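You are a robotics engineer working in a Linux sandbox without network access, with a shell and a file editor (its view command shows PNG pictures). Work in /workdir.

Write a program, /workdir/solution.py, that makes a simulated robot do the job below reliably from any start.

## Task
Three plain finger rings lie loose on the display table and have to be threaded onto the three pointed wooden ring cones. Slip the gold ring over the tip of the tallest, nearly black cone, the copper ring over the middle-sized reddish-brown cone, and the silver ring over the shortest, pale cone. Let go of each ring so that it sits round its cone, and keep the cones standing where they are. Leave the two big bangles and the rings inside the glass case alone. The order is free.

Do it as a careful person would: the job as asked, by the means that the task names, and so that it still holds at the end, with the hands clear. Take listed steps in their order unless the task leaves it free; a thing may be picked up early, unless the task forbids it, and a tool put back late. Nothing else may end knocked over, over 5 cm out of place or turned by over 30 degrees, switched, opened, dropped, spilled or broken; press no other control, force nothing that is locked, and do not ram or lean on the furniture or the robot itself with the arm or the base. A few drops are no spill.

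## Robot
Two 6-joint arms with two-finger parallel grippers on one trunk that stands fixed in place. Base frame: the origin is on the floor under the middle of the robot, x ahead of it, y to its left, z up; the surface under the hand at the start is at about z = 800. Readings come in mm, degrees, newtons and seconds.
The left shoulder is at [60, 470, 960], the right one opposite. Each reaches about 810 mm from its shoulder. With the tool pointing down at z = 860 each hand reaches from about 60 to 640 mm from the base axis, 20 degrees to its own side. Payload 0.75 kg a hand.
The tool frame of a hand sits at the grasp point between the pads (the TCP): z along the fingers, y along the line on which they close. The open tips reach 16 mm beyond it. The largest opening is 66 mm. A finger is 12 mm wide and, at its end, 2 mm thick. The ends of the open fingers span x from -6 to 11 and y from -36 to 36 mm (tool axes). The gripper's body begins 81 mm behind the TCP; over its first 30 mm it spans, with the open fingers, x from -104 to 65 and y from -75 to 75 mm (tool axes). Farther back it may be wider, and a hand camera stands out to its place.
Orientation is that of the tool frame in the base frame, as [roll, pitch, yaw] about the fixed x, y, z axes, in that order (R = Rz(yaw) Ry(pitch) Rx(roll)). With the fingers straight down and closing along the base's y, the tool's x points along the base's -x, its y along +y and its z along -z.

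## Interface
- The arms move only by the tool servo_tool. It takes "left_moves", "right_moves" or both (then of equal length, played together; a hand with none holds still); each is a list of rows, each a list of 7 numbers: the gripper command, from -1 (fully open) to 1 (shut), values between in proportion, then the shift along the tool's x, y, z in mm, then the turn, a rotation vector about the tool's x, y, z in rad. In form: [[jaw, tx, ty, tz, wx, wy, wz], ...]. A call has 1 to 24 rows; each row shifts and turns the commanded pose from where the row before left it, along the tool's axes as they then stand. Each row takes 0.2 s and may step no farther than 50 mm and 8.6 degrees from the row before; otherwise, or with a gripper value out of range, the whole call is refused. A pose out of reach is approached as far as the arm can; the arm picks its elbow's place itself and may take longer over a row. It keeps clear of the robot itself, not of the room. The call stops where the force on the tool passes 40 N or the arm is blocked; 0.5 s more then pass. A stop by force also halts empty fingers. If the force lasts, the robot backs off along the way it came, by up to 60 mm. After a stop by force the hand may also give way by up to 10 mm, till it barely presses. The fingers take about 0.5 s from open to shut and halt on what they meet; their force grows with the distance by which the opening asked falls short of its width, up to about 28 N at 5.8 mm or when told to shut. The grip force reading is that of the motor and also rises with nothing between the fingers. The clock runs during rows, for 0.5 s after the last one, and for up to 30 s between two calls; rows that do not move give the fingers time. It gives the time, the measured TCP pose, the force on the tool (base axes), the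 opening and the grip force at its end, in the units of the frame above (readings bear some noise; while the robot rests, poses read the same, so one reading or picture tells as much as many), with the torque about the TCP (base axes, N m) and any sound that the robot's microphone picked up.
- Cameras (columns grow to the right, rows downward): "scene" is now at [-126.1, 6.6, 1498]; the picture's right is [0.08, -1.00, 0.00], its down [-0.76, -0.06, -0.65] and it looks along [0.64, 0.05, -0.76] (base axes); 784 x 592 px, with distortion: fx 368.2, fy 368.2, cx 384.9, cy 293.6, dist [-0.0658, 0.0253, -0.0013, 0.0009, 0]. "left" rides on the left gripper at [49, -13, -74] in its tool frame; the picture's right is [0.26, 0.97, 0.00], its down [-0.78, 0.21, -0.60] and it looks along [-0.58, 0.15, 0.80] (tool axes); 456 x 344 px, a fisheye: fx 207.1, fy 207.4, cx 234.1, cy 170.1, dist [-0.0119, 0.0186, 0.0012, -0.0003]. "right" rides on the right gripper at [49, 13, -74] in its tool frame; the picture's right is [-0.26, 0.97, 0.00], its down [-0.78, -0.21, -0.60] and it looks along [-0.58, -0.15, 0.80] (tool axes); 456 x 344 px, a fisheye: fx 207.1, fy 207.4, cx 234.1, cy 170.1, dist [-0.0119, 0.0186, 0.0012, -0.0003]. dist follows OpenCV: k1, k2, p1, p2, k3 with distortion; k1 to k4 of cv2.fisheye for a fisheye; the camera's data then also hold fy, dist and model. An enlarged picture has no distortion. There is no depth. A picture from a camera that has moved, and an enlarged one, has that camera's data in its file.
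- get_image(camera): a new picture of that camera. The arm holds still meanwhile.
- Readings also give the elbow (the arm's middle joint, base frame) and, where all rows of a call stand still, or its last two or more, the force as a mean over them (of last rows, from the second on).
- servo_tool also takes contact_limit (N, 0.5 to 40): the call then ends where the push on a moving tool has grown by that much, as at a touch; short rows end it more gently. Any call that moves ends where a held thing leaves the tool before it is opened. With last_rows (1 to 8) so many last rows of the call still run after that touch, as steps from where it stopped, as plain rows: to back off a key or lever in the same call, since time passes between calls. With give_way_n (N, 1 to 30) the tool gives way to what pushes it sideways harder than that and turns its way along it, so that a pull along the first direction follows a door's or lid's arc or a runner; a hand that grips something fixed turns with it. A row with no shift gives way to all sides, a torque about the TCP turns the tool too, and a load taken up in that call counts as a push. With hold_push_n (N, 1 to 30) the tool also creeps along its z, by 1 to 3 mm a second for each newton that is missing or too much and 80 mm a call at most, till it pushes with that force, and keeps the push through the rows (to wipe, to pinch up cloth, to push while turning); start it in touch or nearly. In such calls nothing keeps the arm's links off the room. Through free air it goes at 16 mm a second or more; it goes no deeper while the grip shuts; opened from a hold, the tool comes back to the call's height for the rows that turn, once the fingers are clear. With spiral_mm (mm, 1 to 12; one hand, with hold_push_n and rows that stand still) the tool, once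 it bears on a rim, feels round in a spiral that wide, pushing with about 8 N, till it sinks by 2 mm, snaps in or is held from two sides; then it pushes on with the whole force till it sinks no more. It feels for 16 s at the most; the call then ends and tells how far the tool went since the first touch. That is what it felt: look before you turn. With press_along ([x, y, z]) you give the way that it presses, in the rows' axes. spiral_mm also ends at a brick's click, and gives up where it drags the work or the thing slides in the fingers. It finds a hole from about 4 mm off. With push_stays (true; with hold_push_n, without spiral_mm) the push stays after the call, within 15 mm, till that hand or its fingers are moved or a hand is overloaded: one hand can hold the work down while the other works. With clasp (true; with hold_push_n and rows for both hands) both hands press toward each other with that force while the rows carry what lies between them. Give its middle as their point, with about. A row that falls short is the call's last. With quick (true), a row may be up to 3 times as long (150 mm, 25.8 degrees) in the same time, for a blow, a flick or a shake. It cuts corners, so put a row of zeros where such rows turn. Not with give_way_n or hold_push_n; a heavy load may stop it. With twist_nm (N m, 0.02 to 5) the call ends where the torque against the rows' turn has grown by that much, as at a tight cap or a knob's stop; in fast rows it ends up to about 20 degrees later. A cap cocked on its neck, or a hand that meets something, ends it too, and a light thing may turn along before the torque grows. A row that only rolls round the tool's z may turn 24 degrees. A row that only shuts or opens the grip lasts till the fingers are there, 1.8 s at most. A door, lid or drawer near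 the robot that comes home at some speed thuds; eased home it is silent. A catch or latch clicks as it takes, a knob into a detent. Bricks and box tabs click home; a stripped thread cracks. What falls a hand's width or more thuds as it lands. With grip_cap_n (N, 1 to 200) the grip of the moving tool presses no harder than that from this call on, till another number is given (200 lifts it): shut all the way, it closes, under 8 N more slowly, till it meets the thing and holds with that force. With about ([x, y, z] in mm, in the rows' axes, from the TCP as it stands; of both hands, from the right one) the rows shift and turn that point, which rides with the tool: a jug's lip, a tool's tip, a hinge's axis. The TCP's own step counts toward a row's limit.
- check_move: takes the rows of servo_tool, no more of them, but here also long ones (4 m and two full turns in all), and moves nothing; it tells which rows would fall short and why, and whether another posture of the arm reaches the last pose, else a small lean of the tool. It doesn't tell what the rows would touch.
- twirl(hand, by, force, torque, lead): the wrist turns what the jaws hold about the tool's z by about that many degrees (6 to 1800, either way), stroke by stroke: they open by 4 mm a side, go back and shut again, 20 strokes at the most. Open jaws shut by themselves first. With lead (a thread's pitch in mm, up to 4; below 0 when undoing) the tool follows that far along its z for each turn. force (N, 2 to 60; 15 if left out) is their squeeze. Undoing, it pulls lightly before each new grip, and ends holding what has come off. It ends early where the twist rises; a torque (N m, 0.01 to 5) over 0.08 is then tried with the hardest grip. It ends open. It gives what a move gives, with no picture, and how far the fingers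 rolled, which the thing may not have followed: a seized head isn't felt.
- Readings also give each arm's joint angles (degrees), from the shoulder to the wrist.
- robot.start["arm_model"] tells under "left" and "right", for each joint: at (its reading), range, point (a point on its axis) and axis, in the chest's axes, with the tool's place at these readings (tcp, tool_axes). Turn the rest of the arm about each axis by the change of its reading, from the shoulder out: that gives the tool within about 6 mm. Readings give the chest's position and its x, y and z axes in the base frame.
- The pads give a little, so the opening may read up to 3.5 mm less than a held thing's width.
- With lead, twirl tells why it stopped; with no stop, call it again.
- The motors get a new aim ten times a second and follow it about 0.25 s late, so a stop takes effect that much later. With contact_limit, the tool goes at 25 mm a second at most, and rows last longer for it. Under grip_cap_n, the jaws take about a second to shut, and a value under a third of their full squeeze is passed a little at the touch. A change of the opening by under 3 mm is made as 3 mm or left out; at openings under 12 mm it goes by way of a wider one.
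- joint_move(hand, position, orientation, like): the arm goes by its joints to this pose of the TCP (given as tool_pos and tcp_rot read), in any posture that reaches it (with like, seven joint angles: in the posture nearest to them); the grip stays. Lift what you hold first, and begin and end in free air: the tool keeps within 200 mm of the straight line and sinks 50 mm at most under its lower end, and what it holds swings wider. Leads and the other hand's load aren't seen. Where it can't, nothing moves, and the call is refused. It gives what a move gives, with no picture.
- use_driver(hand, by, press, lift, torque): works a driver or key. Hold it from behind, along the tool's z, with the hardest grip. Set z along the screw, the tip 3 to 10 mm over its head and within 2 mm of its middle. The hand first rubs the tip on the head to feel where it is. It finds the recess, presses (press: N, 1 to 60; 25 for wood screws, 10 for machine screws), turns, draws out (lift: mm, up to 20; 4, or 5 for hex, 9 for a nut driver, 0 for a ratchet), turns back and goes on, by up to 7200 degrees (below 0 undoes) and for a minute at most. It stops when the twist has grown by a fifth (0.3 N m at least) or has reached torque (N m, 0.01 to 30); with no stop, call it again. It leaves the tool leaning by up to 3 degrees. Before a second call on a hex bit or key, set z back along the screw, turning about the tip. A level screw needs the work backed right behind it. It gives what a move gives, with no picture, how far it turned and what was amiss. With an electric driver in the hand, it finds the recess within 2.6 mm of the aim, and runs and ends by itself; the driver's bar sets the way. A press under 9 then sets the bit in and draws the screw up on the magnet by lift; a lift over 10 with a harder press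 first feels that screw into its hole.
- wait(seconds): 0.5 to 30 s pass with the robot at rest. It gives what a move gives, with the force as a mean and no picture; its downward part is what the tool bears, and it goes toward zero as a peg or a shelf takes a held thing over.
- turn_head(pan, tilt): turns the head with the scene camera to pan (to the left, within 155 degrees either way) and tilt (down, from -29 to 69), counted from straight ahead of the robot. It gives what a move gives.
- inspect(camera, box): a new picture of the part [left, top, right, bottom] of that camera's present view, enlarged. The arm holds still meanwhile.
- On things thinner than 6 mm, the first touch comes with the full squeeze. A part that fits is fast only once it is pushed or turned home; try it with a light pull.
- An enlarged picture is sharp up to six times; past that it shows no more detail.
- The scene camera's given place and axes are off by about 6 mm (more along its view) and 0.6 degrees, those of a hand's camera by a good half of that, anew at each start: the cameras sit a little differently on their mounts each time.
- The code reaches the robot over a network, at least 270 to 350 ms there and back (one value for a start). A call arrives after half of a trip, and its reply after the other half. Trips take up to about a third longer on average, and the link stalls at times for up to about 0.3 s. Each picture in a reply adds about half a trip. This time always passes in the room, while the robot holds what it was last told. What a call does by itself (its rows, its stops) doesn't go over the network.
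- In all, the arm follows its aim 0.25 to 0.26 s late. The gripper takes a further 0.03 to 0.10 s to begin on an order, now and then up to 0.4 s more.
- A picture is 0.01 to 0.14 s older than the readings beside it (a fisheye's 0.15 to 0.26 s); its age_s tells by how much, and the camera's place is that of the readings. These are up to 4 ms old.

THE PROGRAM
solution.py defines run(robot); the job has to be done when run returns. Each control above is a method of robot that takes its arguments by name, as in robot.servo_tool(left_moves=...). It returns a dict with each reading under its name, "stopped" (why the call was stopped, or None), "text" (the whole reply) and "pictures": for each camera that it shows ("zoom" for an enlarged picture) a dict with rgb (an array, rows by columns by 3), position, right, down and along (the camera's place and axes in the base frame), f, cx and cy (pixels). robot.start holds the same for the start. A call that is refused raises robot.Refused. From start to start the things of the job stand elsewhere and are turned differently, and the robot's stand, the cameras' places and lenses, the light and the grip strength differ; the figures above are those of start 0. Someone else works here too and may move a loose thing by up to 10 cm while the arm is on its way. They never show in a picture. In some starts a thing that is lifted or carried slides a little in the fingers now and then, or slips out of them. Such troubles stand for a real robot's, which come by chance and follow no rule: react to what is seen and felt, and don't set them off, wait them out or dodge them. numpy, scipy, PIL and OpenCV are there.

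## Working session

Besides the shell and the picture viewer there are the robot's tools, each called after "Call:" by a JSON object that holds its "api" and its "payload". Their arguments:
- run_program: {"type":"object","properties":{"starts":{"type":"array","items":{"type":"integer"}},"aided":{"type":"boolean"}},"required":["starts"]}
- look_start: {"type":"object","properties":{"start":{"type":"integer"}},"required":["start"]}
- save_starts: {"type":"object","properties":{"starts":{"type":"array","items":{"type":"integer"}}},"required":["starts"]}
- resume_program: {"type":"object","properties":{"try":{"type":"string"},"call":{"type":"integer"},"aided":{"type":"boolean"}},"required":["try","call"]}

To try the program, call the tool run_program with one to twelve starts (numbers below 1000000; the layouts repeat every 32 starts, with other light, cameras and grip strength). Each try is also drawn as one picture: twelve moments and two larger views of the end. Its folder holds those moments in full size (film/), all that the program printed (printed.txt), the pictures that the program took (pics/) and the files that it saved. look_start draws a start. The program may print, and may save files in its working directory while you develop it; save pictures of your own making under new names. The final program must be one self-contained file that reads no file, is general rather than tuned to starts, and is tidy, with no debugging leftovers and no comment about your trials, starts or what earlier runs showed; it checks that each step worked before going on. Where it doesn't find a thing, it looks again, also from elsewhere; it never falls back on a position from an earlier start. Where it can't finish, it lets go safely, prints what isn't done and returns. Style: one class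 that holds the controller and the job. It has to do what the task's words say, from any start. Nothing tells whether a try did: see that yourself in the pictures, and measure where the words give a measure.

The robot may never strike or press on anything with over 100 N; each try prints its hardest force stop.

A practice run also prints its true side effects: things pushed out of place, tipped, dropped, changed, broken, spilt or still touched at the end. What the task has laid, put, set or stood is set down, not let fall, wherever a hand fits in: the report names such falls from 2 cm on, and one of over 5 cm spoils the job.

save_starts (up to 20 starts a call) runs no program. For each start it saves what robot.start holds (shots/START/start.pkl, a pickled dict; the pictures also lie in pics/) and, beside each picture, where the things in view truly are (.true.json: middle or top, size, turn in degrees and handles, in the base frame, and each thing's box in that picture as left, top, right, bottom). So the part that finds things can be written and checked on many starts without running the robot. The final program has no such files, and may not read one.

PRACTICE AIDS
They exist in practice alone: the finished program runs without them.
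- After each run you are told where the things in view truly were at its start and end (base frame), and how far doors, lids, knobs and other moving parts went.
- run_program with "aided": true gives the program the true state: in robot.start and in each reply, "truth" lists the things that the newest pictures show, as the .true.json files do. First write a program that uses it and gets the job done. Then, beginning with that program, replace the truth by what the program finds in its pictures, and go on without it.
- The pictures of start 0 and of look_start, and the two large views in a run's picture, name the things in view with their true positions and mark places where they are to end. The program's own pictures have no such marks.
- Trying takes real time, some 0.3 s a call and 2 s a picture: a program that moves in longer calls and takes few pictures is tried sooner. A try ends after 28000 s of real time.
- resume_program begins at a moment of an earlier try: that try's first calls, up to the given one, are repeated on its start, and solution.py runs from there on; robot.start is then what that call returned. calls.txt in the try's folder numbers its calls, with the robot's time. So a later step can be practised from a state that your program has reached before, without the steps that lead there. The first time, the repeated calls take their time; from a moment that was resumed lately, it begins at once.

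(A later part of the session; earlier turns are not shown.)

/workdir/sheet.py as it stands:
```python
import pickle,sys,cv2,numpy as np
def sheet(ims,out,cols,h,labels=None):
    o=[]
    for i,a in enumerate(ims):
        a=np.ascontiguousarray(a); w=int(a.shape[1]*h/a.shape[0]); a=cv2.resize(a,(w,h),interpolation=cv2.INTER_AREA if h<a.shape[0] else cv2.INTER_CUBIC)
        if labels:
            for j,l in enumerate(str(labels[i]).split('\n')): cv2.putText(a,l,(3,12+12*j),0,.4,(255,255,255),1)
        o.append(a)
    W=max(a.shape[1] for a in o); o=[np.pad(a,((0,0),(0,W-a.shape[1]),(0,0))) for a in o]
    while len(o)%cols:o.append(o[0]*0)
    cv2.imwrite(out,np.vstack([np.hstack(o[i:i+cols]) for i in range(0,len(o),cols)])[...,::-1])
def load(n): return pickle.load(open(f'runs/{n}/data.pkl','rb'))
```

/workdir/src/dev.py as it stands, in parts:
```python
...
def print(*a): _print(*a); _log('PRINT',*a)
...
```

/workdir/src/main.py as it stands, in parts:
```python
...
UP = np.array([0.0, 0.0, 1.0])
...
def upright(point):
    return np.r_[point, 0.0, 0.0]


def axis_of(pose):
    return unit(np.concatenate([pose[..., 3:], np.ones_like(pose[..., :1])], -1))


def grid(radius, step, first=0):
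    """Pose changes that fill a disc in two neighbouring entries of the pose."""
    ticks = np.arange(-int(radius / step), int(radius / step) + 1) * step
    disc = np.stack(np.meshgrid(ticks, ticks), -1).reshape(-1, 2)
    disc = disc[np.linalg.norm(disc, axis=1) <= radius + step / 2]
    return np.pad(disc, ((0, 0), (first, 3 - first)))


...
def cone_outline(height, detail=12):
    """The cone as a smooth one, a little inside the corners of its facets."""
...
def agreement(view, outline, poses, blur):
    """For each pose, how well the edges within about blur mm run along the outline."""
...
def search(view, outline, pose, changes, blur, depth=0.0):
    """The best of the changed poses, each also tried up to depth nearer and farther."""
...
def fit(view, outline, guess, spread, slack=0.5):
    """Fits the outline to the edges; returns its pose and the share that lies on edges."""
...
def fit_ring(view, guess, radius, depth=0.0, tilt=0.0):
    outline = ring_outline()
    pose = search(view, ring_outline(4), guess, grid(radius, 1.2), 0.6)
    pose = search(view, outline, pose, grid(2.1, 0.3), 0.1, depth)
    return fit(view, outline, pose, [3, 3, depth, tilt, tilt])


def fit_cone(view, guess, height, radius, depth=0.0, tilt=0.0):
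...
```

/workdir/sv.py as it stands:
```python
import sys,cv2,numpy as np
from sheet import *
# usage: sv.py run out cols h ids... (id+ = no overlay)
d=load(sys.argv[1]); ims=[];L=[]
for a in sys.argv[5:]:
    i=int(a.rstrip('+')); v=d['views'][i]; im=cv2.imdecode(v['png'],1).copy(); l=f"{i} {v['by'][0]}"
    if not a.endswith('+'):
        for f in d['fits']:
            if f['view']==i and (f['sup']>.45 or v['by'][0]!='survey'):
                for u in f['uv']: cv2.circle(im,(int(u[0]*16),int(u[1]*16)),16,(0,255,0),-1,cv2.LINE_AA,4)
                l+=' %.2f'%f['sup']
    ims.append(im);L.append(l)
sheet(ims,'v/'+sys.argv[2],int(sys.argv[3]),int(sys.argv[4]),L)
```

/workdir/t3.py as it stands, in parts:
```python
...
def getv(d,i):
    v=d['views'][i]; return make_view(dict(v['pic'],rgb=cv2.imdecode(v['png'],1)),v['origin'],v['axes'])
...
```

```bash
cd /workdir && python sv.py 017_start22 a.png 2 500 2+ 6 94+ 95+ && python -c "
from sheet import *
d=load('017_start22')
for i in (2,5,6,94,95): print(d['views'][i]['pic'], cv2.imdecode(d['views'][i]['png'],1).shape)
"
```

```text
{'f': 1524.2, 'cx': 393.7, 'cy': 351.1} (591, 784, 3)
{'f': 3831.1, 'cx': 150.2, 'cy': 675.0} (591, 784, 3)
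{'f': 3527.6, 'cx': 822.4, 'cy': 357.7} (591, 784, 3)
{'f': 3831.1, 'cx': 150.2, 'cy': 675.0} (591, 784, 3)
{'f': 3527.6, 'cx': 822.4, 'cy': 357.7} (591, 784, 3)
```

View /workdir/v/a.png

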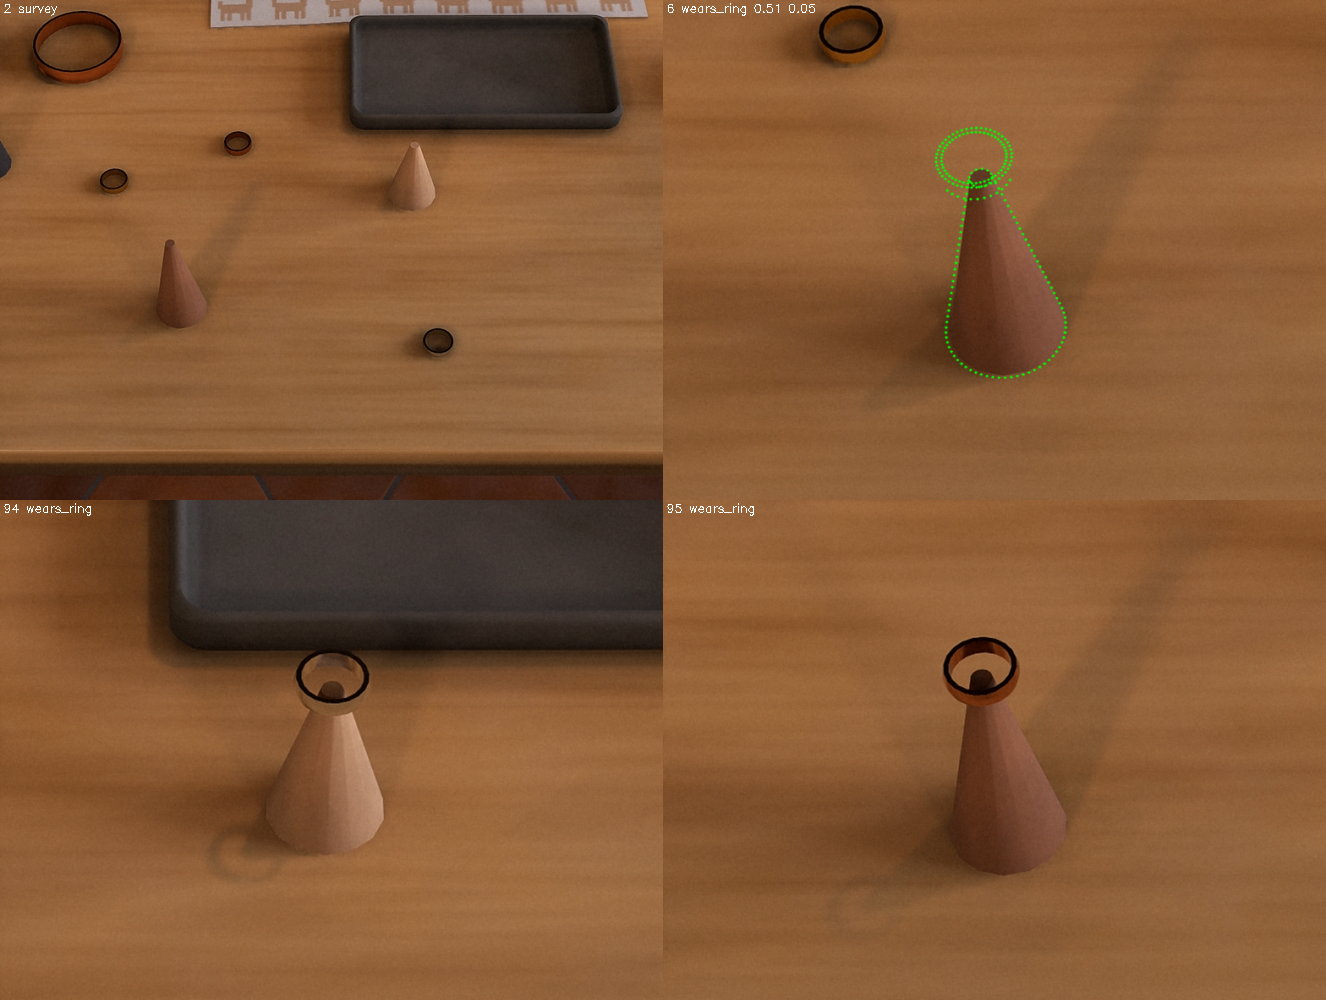

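```bash
cd /workdir && cat > t4.py <<'E'
from t3 import *
import glob
for run in sorted(glob.glob('runs/017*')):
    d=load(run.split('/')[1]); n=0
    for i,vv in enumerate(d['views']):
        if vv['by'][0]!='wears_ring': continue
        n+=1
        if n not in(1,2,3,10,11,12): continue
        v=getv(d,i); _,a,k=vv['calls'][0]; t=time.time()
        p,s=fit_cone(v,a[0],a[1],15,35); tip=p[:3]+UP*a[1]
        r,rs=fit_ring(v,upright(tip+UP*5),3); r2,rs2=fit_ring(v,upright(tip+UP*5),3,60)
        print(run[9:],i,a[1],p[:3],'%.2f'%s,'ring',r[:3]-tip,'%.2f'%rs,r2[:3]-tip,'%.2f'%rs2,'%.1f'%(time.time()-t))
E
python t4.py; grep -v "survey\|ring_tint\|wears" runs/017_start2/log.txt | grep -B14 -A3 "cone is not" | cut -c1-170
```

```text
start18 5 50.0 [403.21 -83.56 798.3 ] 0.86 ring [ 4.65 -2.48  5.  ] 0.11 [ 26.05  -5.23 -21.15] 0.08 0.2
start18 6 85.0 [453.92 154.06 799.73] 0.96 ring [-3.55  4.32  5.  ] 0.15 [ 31.65  13.75 -30.78] 0.13 0.2
start18 7 70.0 [414.75  90.33 799.16] 0.90 ring [-0.78  4.06  5.  ] 0.09 [-11.48   2.81  17.34] 0.05 0.2
start18 91 50.0 [403.2  -83.44 798.42] 0.81 ring [-1.61 -0.98  5.  ] 0.98 [-0.66 -1.13  3.87] 0.98 0.2
start18 92 85.0 [453.83 154.05 799.84] 0.96 ring [-1.93  3.94  5.  ] 0.13 [-26.75  -2.62  28.93] 0.15 0.2
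start18 93 70.0 [414.64  90.32 799.26] 0.90 ring [-0.5   4.02  5.  ] 0.06 [ 42.17  11.27 -44.42] 0.07 0.2
start2 5 70.0 [379.69 -50.21 807.51] 0.89 ring [ 4.4 -2.8  5. ] 0.10 [-38.02   1.56  53.87] 0.09 0.2
start2 6 50.0 [ 395.76 -224.34  807.77] 0.81 ring [ 3.73 -3.14  5.  ] 0.07 [-39.24  16.62  55.08] 0.12 0.3
start2 7 85.0 [398.67  19.63 800.36] 0.94 ring [-2.44 -1.91  5.  ] 0.04 [-43.98  -2.68  53.  ] 0.04 0.2
start2 55 70.0 [381.82 -50.39 804.46] 0.83 ring [0.91 0.44 5.  ] 0.96 [3.03 0.23 2.47] 0.97 0.2
start2 56 50.0 [ 398.78 -225.62  804.01] 0.78 ring [ 0.34 -0.54  5.  ] 0.96 [ 1.37 -0.99  3.76] 0.96 0.2
start2 57 85.0 [398.75  19.63 800.25] 0.94 ring [-3.39 -2.4   5.  ] 0.04 [-2.89 -1.83  5.48] 0.04 0.2
start22 5 50.0 [453.98 -56.64 783.72] 0.89 ring [ 1.26 -2.24  5.  ] 0.24 [12.22 -3.48 -8.08] 0.21 0.2
start22 6 70.0 [357.98 100.91 779.36] 0.87 ring [3.26 2.72 5.  ] 0.06 [-35.01  -6.1   56.14] 0.05 0.2
start22 17 50.0 [453.58 -56.59 784.19] 0.86 ring [ 1.63 -2.55  5.  ] 0.24 [ 25.47  -4.55 -21.65] 0.25 0.2
start22 85 50.0 [453.88 -56.59 784.14] 0.79 ring [0.15 0.66 5.  ] 0.97 [ 8.65 -0.17 -4.53] 0.97 0.2
start22 94 50.0 [453.57 -56.53 784.32] 0.83 ring [0.22 0.65 5.  ] 0.94 [ 8.53 -0.16 -4.3 ] 0.97 0.2
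start22 95 70.0 [357.67 100.78 779.81] 0.87 ring [1.01 0.38 5.  ] 0.99 [-0.22  0.12  6.59] 0.99 0.2
start24 5 50.0 [ 338.77 -132.46  815.52] 0.78 ring [2.03 4.15 5.  ] 0.05 [-35.07  14.08  54.67] 0.07 0.2
start24 6 70.0 [477.45  57.89 815.26] 0.88 ring [1.28 1.24 5.  ] 0.05 [-47.49  -1.46  53.4 ] 0.12 0.2
start24 7 85.0 [411.98 224.05 815.9 ] 0.90 ring [-0.31  0.13  5.  ] 0.06 [-21.16  -6.34  28.12] 0.06 0.2
start24 72 70.0 [477.34  57.83 815.63] 0.84 ring [-0.59 -0.91  5.  ] 0.98 [ 0.21 -0.83  4.21] 0.99 0.2
start24 73 85.0 [411.96 224.01 815.96] 0.91 ring [-1.67 -0.03  5.  ] 1.00 [-5.12 -1.45  8.73] 1.00 0.2
start24 90 50.0 [ 347.25 -135.23  802.89] 0.66 ring [ 0.1  -1.11  5.  ] 0.77 [-7.96  1.21 15.82] 0.98 0.2
start5 5 70.0 [399.11 -84.73 806.24] 0.94 ring [ 2.26 -0.92  5.  ] 0.04 [-38.82   8.76  53.12] 0.03 0.2
start5 6 50.0 [ 409.9  -228.71  802.65] 0.81 ring [ 1.97 -2.43  5.  ] 0.04 [ 24.88  -9.07 -21.41] 0.07 0.2
start5 7 85.0 [354.36  34.8  802.  ] 0.96 ring [2.6  2.26 5.  ] 0.07 [-25.15  -1.72  40.82] 0.06 0.2
start5 57 70.0 [399.26 -84.74 806.08] 0.91 ring [-0.9   1.32  5.  ] 1.00 [1.54 0.93 2.18] 1.00 0.2
start5 58 50.0 [ 409.61 -228.61  802.94] 0.84 ring [ 2.95 -3.3   5.  ] 0.03 [ 36.52 -15.76 -33.52] 0.03 0.2
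start5 59 85.0 [354.22  34.93 802.28] 0.91 ring [0.32 0.97 5.  ] 0.95 [-2.4   0.77  8.35] 0.96 0.2
start9 5 50.0 [ 310.34 -327.59  800.07] 0.87 ring [3.36 4.14 5.  ] 0.08 [-22.85  23.53  42.44] 0.10 0.2
start9 6 70.0 [ 390.86 -212.59  799.64] 0.89 ring [2.46 1.2  5.  ] 0.06 [-28.66  12.29  42.04] 0.03 0.2
start9 7 85.0 [404.26  70.54 800.26] 0.93 ring [0.32 0.97 5.  ] 0.04 [-31.9   -2.73  41.5 ] 0.08 0.2
start9 61 50.0 [ 310.43 -327.66  799.98] 0.89 ring [0.01 0.15 5.  ] 0.93 [ 0.9  -0.5   3.74] 0.93 0.2
start9 62 70.0 [ 390.99 -212.59  799.57] 0.86 ring [ 0.1  -0.93  5.  ] 0.97 [-2.58  0.16  8.16] 0.98 0.2
start9 63 85.0 [404.32  70.56 800.21] 0.91 ring [-0.23 -0.68  5.  ] 0.97 [-3.43 -1.1   8.6 ] 0.96 0.2
  120.3 glide straddle r [ 248.8 -122.3  799.4] err [-0.2 -1.2  2. ] F [-4. -5. 12.] w 35.5
   fit 31 sight_ring fit_ring [ 248.8 -122.5  802.9] [-0.3 -0.2] 0.94
   ring-grip [-1.   0.3 -1.5]
  opening 0 19.5 12.8 [ 251.4 -124.3  801.3]
  129.6 glide reach r [ 251.4 -124.3  925. ] err [ 0.1 -0.4 -2.8] F [ 0. -0. -9.] w 19.5
   fit 32 thread fit_ring [ 251.7 -124.7  923.7] [-0.3  0.3] 0.91
  133.7 glide travel r [387.5 -42.3 925. ] err [ 1.   0.8 -0.8] F [-15. -21.  -5.] w 19.5
   fit 33 sight_cone fit_ring [388.7 -41.5 925.8] [0.6 0.6] 0.95
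   fit 33 sight_cone fit_cone [390.6 -42.8 786.9] [-1.2 -3.9] 0.64
   CONE 33 [390.6 -42.9 786.8] [-1.2 -3.8] 0.37 off [-0.5  5.9 64.2] held [-0.  -0.1 -1.6] [0.6 0.6]
   level [0.5 4.4 0. ] [387.8 -51.9 787.1] rel [  -0.8  -10.5 -137.1]
  139.1 glide reach r [387.7 -51.8 870.6] err [-0.4  1.3  0.1] F [14. 18.  0.] w 19.5
   fit 34 sight_cone fit_ring [387.4 -50.6 872.1] [-0.5 -1. ] 0.92
   fit 34 sight_cone fit_cone [387.1 -48.2 796. ] [-1.1  0.9] 0.50
PRINT Trouble: the cone is not where it was seen.
  143.2 glide reach r [387.2 -50.5 925. ] err [-2.1 -2.6 -7.4] F [-0. -0. -9.] w 19.5
  145.6 glide reach r [387.2 -50.5 925. ] err [ 0.  -0.6 -0.4] F [-6. -9. -7.] w 19.5
  153.2 glide travel r [ 299.9 -469.9 1030. ] err [-1.9 -0.1  1.8] F [ 1.  1. -8.] w 19.5
```

```bash
cd /workdir && python sv.py 017_start2 a.png 2 500 33 33+ 34 34+
```

```text
(no output)
```

View /workdir/v/a.png

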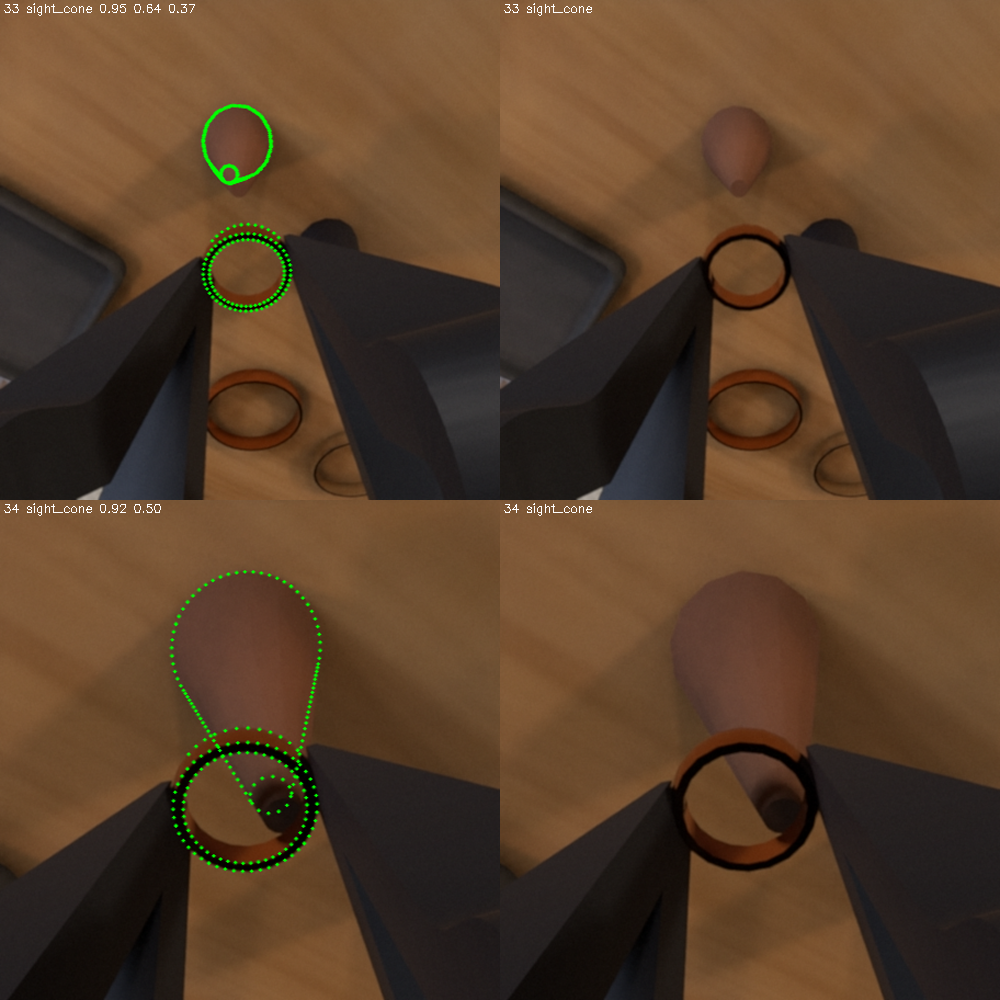

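```bash
cd /workdir && nproc && cat > t5.py <<'E'
from t3 import *
import glob,pickle
from multiprocessing import Pool
cv2.setNumThreads(1)
def fit_cone2(view, guess, height, radius, depth=0.0, tilt=0.0):
    outline, tilts = cone_outline(height), grid(tilt, 2.5 / height, first=3)
    changes = (grid(radius, 1.8)[:, None] + tilts).reshape(-1, 5)
    pose = search(view, cone_outline(height, 5), guess, changes, 0.8)
    for _ in range(2):
        pose = search(view, outline, pose, grid(2.4, 0.6), 0.3, depth)
        pose = search(view, outline, upright(pose[:3]), grid(tilt, 0.6 / height, first=3), 0.3)
    return fit(view, outline, pose, [3, 3, depth, 0.01 + tilt / 4, 0.01 + tilt / 4])
def fit_cone3(view, guess, height, radius, depth=0.0, tilt=0.0):
    outline, tilts = cone_outline(height), grid(tilt, 2.5 / height, first=3)
    changes = (grid(radius, 1.8)[:, None] + tilts).reshape(-1, 5)
    pose = search(view, cone_outline(height, 5), guess, changes, 0.8)
    changes = (grid(2.4, 0.8)[:, None] + grid(tilt, 1.0 / height, first=3)).reshape(-1, 5)
    pose = search(view, cone_outline(height, 6), upright(pose[:3]), changes, 0.3, depth)
    return fit(view, outline, pose, [3, 3, depth, 0.01 + tilt / 4, 0.01 + tilt / 4])
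def job(a):
    run,i=a; d=D[run]; v=getv(d,i); c=[c for c in d['views'][i]['calls'] if c[0]=='fit_cone'][0][1]
    rng=np.random.default_rng(i); res={}
    for name,f in FS.items():
        rng=np.random.default_rng(i); out=[]; t=time.time()
        for k in range(6):
            g=c[0]+(k>0)*np.r_[rng.uniform(-1,1,2)*c[2]*.25,rng.uniform(-1,1)*c[3]*.3,0,0]
            out.append(f(v,g,*c[1:]))
        res[name]=(out,(time.time()-t)/6)
    best=max([o for r,_ in res.values() for o in r],key=lambda o:o[1]); h=c[1]
    tip=lambda p:p[:3]+axis_of(p)*h
    return run,i,h,c[2],best[1],{n:(np.array([np.linalg.norm(tip(p)-tip(best[0])) for p,s in r]),min(s for p,s in r),t) for n,(r,t) in res.items()}
FS=dict(a=fit_cone,b=fit_cone2,c=fit_cone3)
D={r.split('/')[1]:load(r.split('/')[1]) for r in sorted(glob.glob('runs/01[67]*'))}
jobs=[(r,i) for r,d in D.items() for i,v in enumerate(d['views']) if v['by'][0]=='sight_cone' and any(c[0]=='fit_cone' and c[1][2]>6 for c in v.get('calls',[]))]
print(len(jobs))
with Pool(4) as P: R=P.map(job,jobs)
for run,i,h,rad,s,r in R:
    if max(x[0].max() for x in r.values())>1.5: print(run,i,h,rad,'%.2f'%s,{n:(x[0].round(0).tolist(),round(x[1],2)) for n,x in r.items()})
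for n in FS: print(n,sum((r[5][n][0]>2).sum() for r in R),np.mean([r[5][n][2] for r in R]))
print(sorted(round(r[4],2) for r in R))
E
OMP_NUM_THREADS=1 OPENBLAS_NUM_THREADS=1 python t5.py
```

```text
2
47
016_start1 114 50.0 30 0.97 {'a': ([0.0, 0.0, 0.0, 0.0, 0.0, 0.0], np.float32(0.93)), 'b': ([0.0, 0.0, 0.0, 0.0, 0.0, 0.0], np.float32(0.93)), 'c': ([8.0, 0.0, 0.0, 0.0, 0.0, 0.0], np.float32(0.77))}
017_start2 15 50.0 30 0.84 {'a': ([1.0, 1.0, 0.0, 6.0, 2.0, 2.0], np.float32(0.78)), 'b': ([0.0, 1.0, 1.0, 1.0, 2.0, 2.0], np.float32(0.79)), 'c': ([1.0, 0.0, 1.0, 0.0, 0.0, 0.0], np.float32(0.77))}
017_start2 33 70.0 30 0.83 {'a': ([15.0, 0.0, 16.0, 16.0, 16.0, 16.0], np.float32(0.61)), 'b': ([15.0, 10.0, 16.0, 15.0, 16.0, 16.0], np.float32(0.6)), 'c': ([16.0, 16.0, 15.0, 16.0, 16.0, 16.0], np.float32(0.58))}
017_start2 34 70.0 9 0.61 {'a': ([1.0, 1.0, 1.0, 1.0, 1.0, 3.0], np.float32(0.48)), 'b': ([0.0, 0.0, 0.0, 1.0, 1.0, 0.0], np.float32(0.56)), 'c': ([0.0, 0.0, 0.0, 0.0, 0.0, 0.0], np.float32(0.58))}
017_start2 44 70.0 30 0.71 {'a': ([0.0, 0.0, 0.0, 0.0, 0.0, 0.0], np.float32(0.7)), 'b': ([0.0, 0.0, 0.0, 0.0, 0.0, 0.0], np.float32(0.7)), 'c': ([13.0, 22.0, 12.0, 13.0, 14.0, 13.0], np.float32(0.52))}
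017_start2 66 85.0 9 0.89 {'a': ([4.0, 4.0, 4.0, 4.0, 4.0, 4.0], np.float32(0.71)), 'b': ([0.0, 0.0, 0.0, 0.0, 0.0, 0.0], np.float32(0.86)), 'c': ([4.0, 3.0, 2.0, 3.0, 3.0, 3.0], np.float32(0.72))}
017_start22 29 70.0 9 0.78 {'a': ([1.0, 6.0, 6.0, 6.0, 11.0, 8.0], np.float32(0.53)), 'b': ([1.0, 6.0, 6.0, 1.0, 11.0, 8.0], np.float32(0.55)), 'c': ([0.0, 0.0, 6.0, 0.0, 1.0, 4.0], np.float32(0.54))}
017_start24 30 70.0 9 0.84 {'a': ([0.0, 0.0, 0.0, 0.0, 0.0, 0.0], np.float32(0.84)), 'b': ([0.0, 0.0, 0.0, 0.0, 0.0, 0.0], np.float32(0.84)), 'c': ([2.0, 2.0, 2.0, 2.0, 2.0, 2.0], np.float32(0.83))}
017_start5 26 70.0 30 0.83 {'a': ([9.0, 1.0, 2.0, 9.0, 8.0, 6.0], np.float32(0.7)), 'b': ([0.0, 0.0, 2.0, 0.0, 0.0, 12.0], np.float32(0.64)), 'c': ([1.0, 0.0, 0.0, 0.0, 0.0, 1.0], np.float32(0.76))}
017_start5 27 70.0 9 0.83 {'a': ([4.0, 5.0, 4.0, 5.0, 4.0, 5.0], np.float32(0.57)), 'b': ([2.0, 2.0, 3.0, 0.0, 3.0, 3.0], np.float32(0.62)), 'c': ([2.0, 2.0, 3.0, 2.0, 5.0, 2.0], np.float32(0.56))}
017_start5 48 85.0 9 0.92 {'a': ([2.0, 2.0, 2.0, 0.0, 0.0, 2.0], np.float32(0.9)), 'b': ([0.0, 0.0, 2.0, 0.0, 0.0, 2.0], np.float32(0.89)), 'c': ([1.0, 1.0, 3.0, 1.0, 2.0, 1.0], np.float32(0.89))}
017_start5 66 50.0 30 0.92 {'a': ([0.0, 0.0, 4.0, 5.0, 0.0, 0.0], np.float32(0.81)), 'b': ([0.0, 0.0, 0.0, 0.0, 0.0, 0.0], np.float32(0.87)), 'c': ([1.0, 0.0, 0.0, 0.0, 0.0, 0.0], np.float32(0.87))}
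017_start9 53 85.0 9 0.92 {'a': ([1.0, 4.0, 1.0, 6.0, 2.0, 0.0], np.float32(0.88)), 'b': ([1.0, 1.0, 1.0, 1.0, 2.0, 1.0], np.float32(0.89)), 'c': ([1.0, 1.0, 1.0, 1.0, 1.0, 0.0], np.float32(0.83))}
a 34 0.41652704468855617
b 18 0.5044089149921499
c 30 1.001799501425831
[np.float32(0.61), np.float32(0.7), np.float32(0.7), np.float32(0.71), np.float32(0.77), np.float32(0.77), np.float32(0.78), np.float32(0.78), np.float32(0.78), np.float32(0.79), np.float32(0.79), np.float32(0.8), np.float32(0.83), np.float32(0.83), np.float32(0.83), np.float32(0.83), np.float32(0.84), np.float32(0.84), np.float32(0.88), np.float32(0.88), np.float32(0.88), np.float32(0.88), np.float32(0.89), np.float32(0.89), np.float32(0.89), np.float32(0.89), np.float32(0.9), np.float32(0.9), np.float32(0.92), np.float32(0.92), np.float32(0.92), np.float32(0.93), np.float32(0.94), np.float32(0.94), np.float32(0.95), np.float32(0.96), np.float32(0.96), np.float32(0.96), np.float32(0.97), np.float32(0.97), np.float32(0.97), np.float32(0.97), np.float32(0.98), np.float32(0.99), np.float32(0.99), np.float32(1.0), np.float32(1.0)]
```

```bash
cd /workdir && cat > t5.py <<'E'
from t3 import *
import main
import glob,pickle
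from multiprocessing import Pool
cv2.setNumThreads(1)
def chroma(v,k,s=0):
    t=np.log(v.rgb+20); m=t.mean(2,keepdims=True); c=t-m
    if s: c=cv2.GaussianBlur(c,(0,0),s)
    dy,dx=np.gradient(m+k*c,axis=(0,1))
    e=np.dstack([(dx * dx - dy * dy).sum(2), (2 * dx * dy).sum(2),(dx * dx + dy * dy).sum(2)])
    return SimpleNamespace(**dict(vars(v),edges=e))
def fit_cone2(view, guess, height, radius, depth=0.0, tilt=0.0):
    outline, tilts = cone_outline(height), grid(tilt, 2.5 / height, first=3)
    changes = (grid(radius, 1.8)[:, None] + tilts).reshape(-1, 5)
    pose = search(view, cone_outline(height, 5), guess, changes, 0.8)
    for _ in range(2):
        pose = search(view, outline, pose, grid(2.4, 0.6), 0.3, depth)
        pose = search(view, outline, upright(pose[:3]), grid(tilt, 0.6 / height, first=3), 0.3)
    return fit(view, outline, pose, [3, 3, depth, 0.01 + tilt / 4, 0.01 + tilt / 4])
def job(a):
    run,i=a; d=D[run]; v=getv(d,i); c=[c for c in d['views'][i]['calls'] if c[0]=='fit_cone'][0][1]
    rng=np.random.default_rng(i); res={}
    for name,(f,k,s) in FS.items():
        rng=np.random.default_rng(i); out=[]; t=time.time(); vv=chroma(v,k,s)
        for k in range(5):
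            g=c[0]+(k>0)*np.r_[rng.uniform(-1,1,2)*c[2]*.25,rng.uniform(-1,1)*c[3]*.3,0,0]
            out.append(f(vv,g,*c[1:]))
        res[name]=(out,(time.time()-t)/5)
    best=max([o for r,_ in res.values() for o in r],key=lambda o:o[1]); h=c[1]
    tip=lambda p:p[:3]+axis_of(p)*h
    return run,i,h,c[2],best[1],{n:(np.array([np.linalg.norm(tip(p)-tip(best[0])) for p,s in r]),min(s for p,s in r),t) for n,(r,t) in res.items()}
FS=dict(b1=(fit_cone2,1,0),b3=(fit_cone2,3,0),b3s=(fit_cone2,3,1),b6s=(fit_cone2,6,1.5))
D={r.split('/')[1]:load(r.split('/')[1]) for r in sorted(glob.glob('runs/01[67]*'))}
jobs=[(r,i) for r,d in D.items() for i,v in enumerate(d['views']) if v['by'][0]=='sight_cone' and any(c[0]=='fit_cone' and c[1][2]>6 for c in v.get('calls',[]))]
if __name__=='__main__':
  with Pool(2) as P: R=P.map(job,jobs)
  for run,i,h,rad,s,r in R:
    if max(x[0].max() for x in r.values())>2: print(run,i,h,rad,'%.2f'%s,*[x[0].round().astype(int) for n,x in r.items()])
  for n in FS: print(n,sum((r[5][n][0]>2).sum() for r in R),np.mean([r[5][n][2] for r in R]))
E
OMP_NUM_THREADS=1 OPENBLAS_NUM_THREADS=1 python t5.py
```

```text
016_start1 114 50.0 30 0.96 [0 0 0 0 0] [0 0 0 0 0] [0 0 0 0 0] [0 0 0 8 0]
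017_start2 33 70.0 30 0.84 [15 10 16 15 16] [0 0 0 0 9] [0 0 0 0 9] [ 0  0  0  0 16]
017_start2 66 85.0 9 0.88 [0 0 0 0 0] [0 0 0 0 3] [0 0 0 0 3] [6 5 4 6 3]
017_start22 28 70.0 30 0.88 [0 1 1 1 0] [0 1 0 0 8] [0 1 0 1 8] [0 1 0 0 8]
017_start22 29 70.0 9 0.77 [ 1  5  6  1 10] [6 1 1 8 0] [ 6  5  4 11 10] [ 0 11 10 10  6]
017_start5 26 70.0 30 0.83 [0 0 2 0 0] [1 1 3 2 4] [3 1 3 2 4] [4 1 4 2 4]
017_start5 27 70.0 9 0.83 [2 2 3 0 3] [4 3 3 0 0] [2 3 3 0 3] [2 3 3 0 0]
017_start5 48 85.0 9 0.92 [0 0 2 0 0] [1 2 2 1 0] [5 1 1 1 0] [5 5 5 5 5]
017_start5 66 50.0 30 0.91 [0 0 0 0 0] [0 0 0 0 0] [0 0 0 0 0] [ 0  0  4  0 24]
017_start9 15 50.0 30 0.96 [1 1 0 0 0] [1 1 0 0 1] [1 0 0 0 1] [5 5 0 5 5]
017_start9 53 85.0 9 0.92 [0 0 0 0 2] [1 1 0 0 4] [0 1 0 0 8] [0 0 1 1 2]
b1 12 0.1833649361387212
b3 12 0.1750790038007371
b3s 18 0.19810583439279106
b6s 31 0.18070562646744096
```

```bash
cd /workdir && python sv.py 017_start22 a.png 4 400 28 28+ 29 29+ && python sv.py 017_start5 b.png 4 400 26 26+ 27 27+ && python -c "
import cv2,numpy as np
cv2.imwrite('v/a.png',np.vstack([cv2.imread('v/a.png'),cv2.imread('v/b.png')]))"
```

```text
(no output)
```

View /workdir/v/a.png

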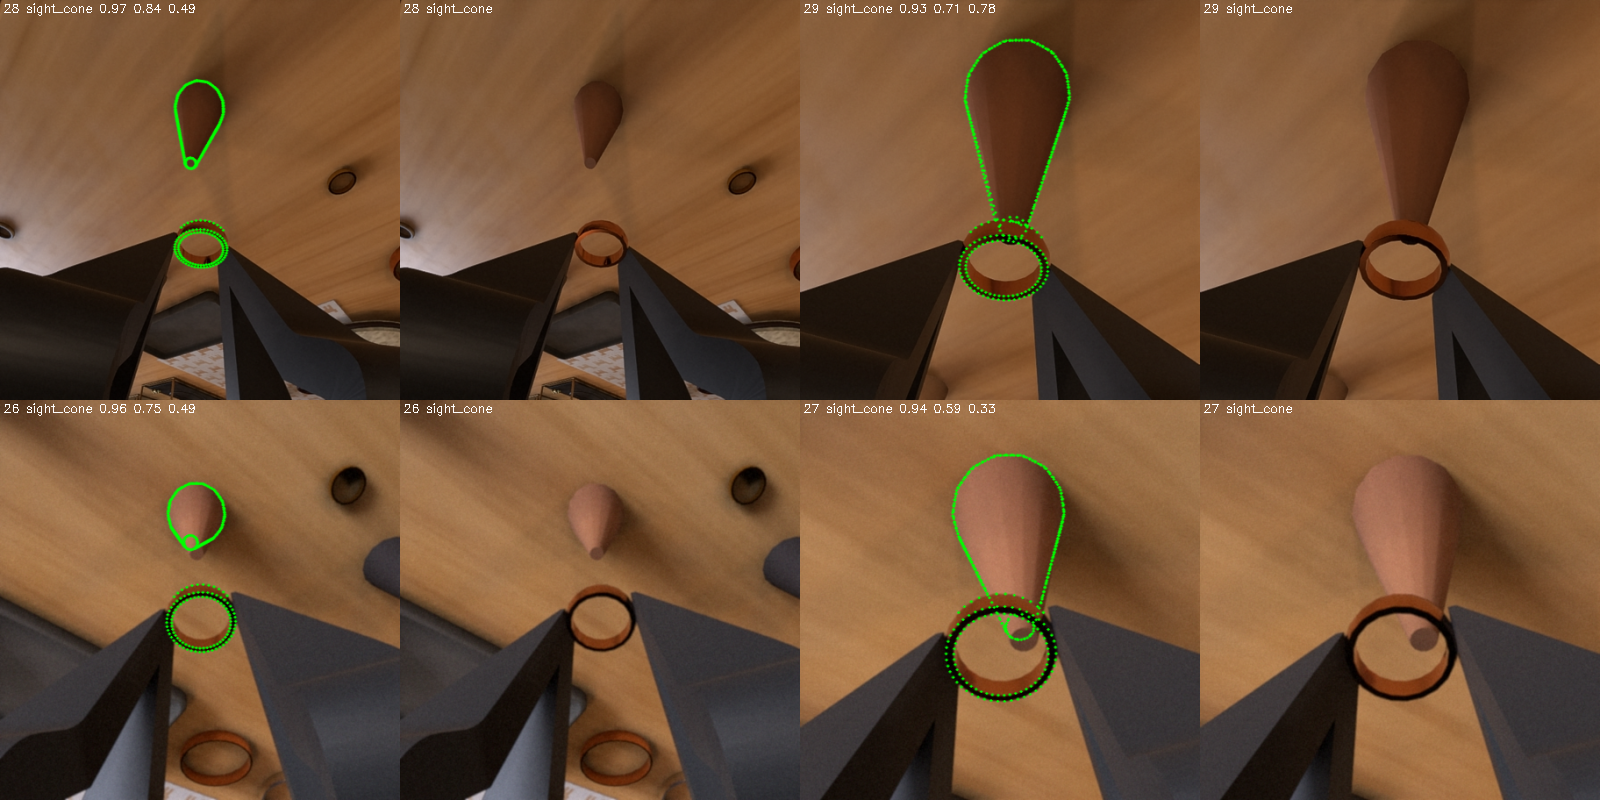

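```bash
cd /workdir && cat > t6.py <<'E'
from t5 import *
import t5
def cands(view, outline, pose, changes, blur, depth, count, height, apart):
    sight = pose[:3] - view.origin
    steps = int(np.ceil(depth / (0.04 * np.linalg.norm(sight))))
    poses = np.vstack([pose + changes + upright(0.04 * k * sight) for k in range(-steps, steps + 1)])
    scores=agreement(view, outline, poses, blur); out=[]
    top=np.argsort(-scores)[:3000]; poses=poses[top]
    while len(poses) and len(out)<count:
        out.append(poses[0]); poses=poses[np.linalg.norm((poses-poses[0])*[1,1,1,height,height],axis=1)>apart]
    return out
def mk(count,apart,refine,twice):
  def f(view, guess, height, radius, depth=0.0, tilt=0.0):
    outline, tilts = cone_outline(height), grid(tilt, 2.5 / height, first=3)
    changes = (grid(radius, 1.8)[:, None] + tilts).reshape(-1, 5)
    pose = search(view, cone_outline(height, 5), guess, changes, 0.8)
    changes = (grid(3, 1.0)[:, None] + grid(tilt, 1.3 / height, first=3)).reshape(-1, 5)
    spread=[3, 3, depth, 0.01 + tilt / 4, 0.01 + tilt / 4]; fits=[]
    for p in cands(view, cone_outline(height, 5), upright(pose[:3]), changes, 0.4, depth, count, height, apart):
        r=fit(view, outline, p, spread)
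        if twice: r=fit(view,outline,r[0],spread)
        fits.append(r)
    return max(fits,key=lambda r:r[1])
  return f
t5.FS.clear(); t5.FS.update(b1=(fit_cone2,1,0),m12=(mk(12,4,0,0),1,0),m24=(mk(24,4,0,1),1,0),m24c=(mk(24,4,0,1),2,0))
if __name__=='__main__':
  with Pool(2) as P: R=P.map(job,jobs)
  for run,i,h,rad,s,r in R:
    if max(x[0].max() for x in r.values())>2: print(run,i,h,rad,'%.2f'%s,*[x[0].round().astype(int) for n,x in r.items()])
  for n in FS: print(n,sum((r[5][n][0]>2).sum() for r in R),np.mean([r[5][n][2] for r in R]))
E
time OMP_NUM_THREADS=1 OPENBLAS_NUM_THREADS=1 python t6.py
```

```text
017_start2 33 70.0 30 0.84 [15 10 16 16 16] [0 0 1 0 0] [0 0 0 0 0] [0 0 0 0 0]
017_start2 44 70.0 30 0.71 [1 0 0 0 0] [0 1 0 0 0] [23  0  0  0  0] [0 0 0 0 0]
017_start22 28 70.0 30 0.89 [2 2 1 1 2] [0 0 1 0 3] [1 1 1 1 1] [1 1 1 1 1]
017_start22 29 70.0 9 0.78 [ 1  6  6  1 11] [0 0 1 1 1] [0 1 1 1 1] [1 1 1 1 1]
017_start24 30 70.0 9 0.85 [1 1 1 1 1] [1 0 1 0 0] [2 0 1 1 1] [2 1 1 1 1]
017_start24 80 50.0 30 0.94 [0 0 1 0 1] [1 1 0 0 0] [0 0 0 0 5] [0 0 0 0 0]
017_start5 26 70.0 30 0.83 [0 0 2 0 0] [6 0 6 1 1] [1 1 1 0 1] [1 0 0 0 0]
017_start5 27 70.0 9 0.83 [2 2 3 0 3] [3 6 4 6 7] [3 2 2 2 5] [3 2 2 2 5]
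017_start9 52 85.0 30 1.00 [2 3 2 2 2] [0 1 2 0 0] [2 1 1 2 1] [2 1 2 2 1]
017_start9 53 85.0 9 0.92 [0 0 0 0 1] [0 0 1 0 0] [0 3 1 0 1] [0 3 3 0 1]
b1 14 0.18526566485141185
m12 8 0.23800452820798185
m24 6 0.3394938844315549
m24c 4 0.3307994396128553
real	2m13.974s
user	4m9.911s
sys	0m7.764s
```

```bash
cd /workdir && cat > t7.py <<'E'
from t6 import *
f=mk(24,4,0,1)
for run,i in jobs:
    d=D[run]; c=[c for c in d['views'][i]['calls'] if c[0]=='fit_cone'][0][1]
    if c[2]<20: continue
    v=getv(d,i); p,s=f(chroma(v,2),*c); p2,s2=f(v,c[0],c[1],30,10,.06)
    print(run[4:],i,c[1],(p-c[0])[:3].round(0),np.degrees(p[3:]).round(1),'%.2f'%s,(p2-p)[:3].round(0),'%.2f'%s2)
E
python t7.py; python sv.py 017_start2 a.png 2 500 44 44+
```

```text
start0 12 50.0 [-2. -2.  1.] [ 0.7 -0.3] 0.88 [ 0. -0. -0.] 0.88
start0 44 70.0 [-0. -3.  1.] [-0.1  0.5] 0.97 [-0.  0.  0.] 0.97
start0 89 85.0 [ 0. -6. -1.] [-0.   0.8] 1.00 [ 0. -0. -0.] 1.00
start1 19 70.0 [-0. -3.  1.] [-0.2 -0.3] 0.88 [ 0.  0. -0.] 0.88
start1 64 85.0 [6. 1. 3.] [-1.3 -0.5] 0.96 [0. 0. 0.] 0.96
start1 114 50.0 [ 0.  1. -3.] [0.1 0.2] 0.96 [-0. -0.  0.] 0.97
start18 15 50.0 [ 0. -0. -3.] [0.5 0.7] 0.87 [ 0.  0. -0.] 0.89
start2 15 50.0 [ 3.  1. -9.] [0.3 0.7] 0.83 [-0.  0.  0.] 0.84
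start2 33 70.0 [ 2. -2.  3.] [-1.4 -0.4] 0.84 [ 0. -0. -0.] 0.83
start2 44 70.0 [ -0. -10.   4.] [-0.5  3.5] 0.71 [ 0.  0. -0.] 0.70
start2 65 85.0 [-1. -1. -0.] [0.2 0.3] 0.97 [ 0. -0. -0.] 0.97
start22 28 70.0 [-4. -2. -8.] [ 1.  -1.6] 0.88 [ 0. -0. -0.] 0.89
start22 47 85.0 [-19. -16.   5.] [-0.3 -0.1] 0.99 [-0.  0.  0.] 0.99
start22 74 50.0 [16. -1.  8.] [-0.1  0.8] 0.94 [ 0.  0. -0.] 0.94
start24 29 70.0 [-4. -3.  1.] [0.2 0.4] 0.95 [-0.  0.  0.] 0.95
start24 61 85.0 [ 9. -7. -1.] [-0.2  0.6] 0.93 [ 0. -0. -0.] 0.93
start24 80 50.0 [ 3.  0. -3.] [-0.   0.5] 0.88 [ 0.  0. -0.] 0.89
start5 26 70.0 [ 3.  2. -5.] [-0.4  0.7] 0.79 [ 0.  0. -1.] 0.81
start5 47 85.0 [ 3. -2. -4.] [-0.3  1.1] 1.00 [ 0.  0. -0.] 1.00
start5 66 50.0 [ 3. -2. -5.] [-0.4  0.9] 0.91 [-0. -0.  0.] 0.91
start9 15 50.0 [ 3. -3. -1.] [-0.1  0.3] 0.95 [-0. -0. -0.] 0.96
start9 34 70.0 [ 5.  0. -1.] [-0.3  0.2] 0.80 [ 0.  0. -1.] 0.80
start9 52 85.0 [ 4. -0.  1.] [-0.6 -0.3] 0.98 [-0. -0.  0.] 0.98
```

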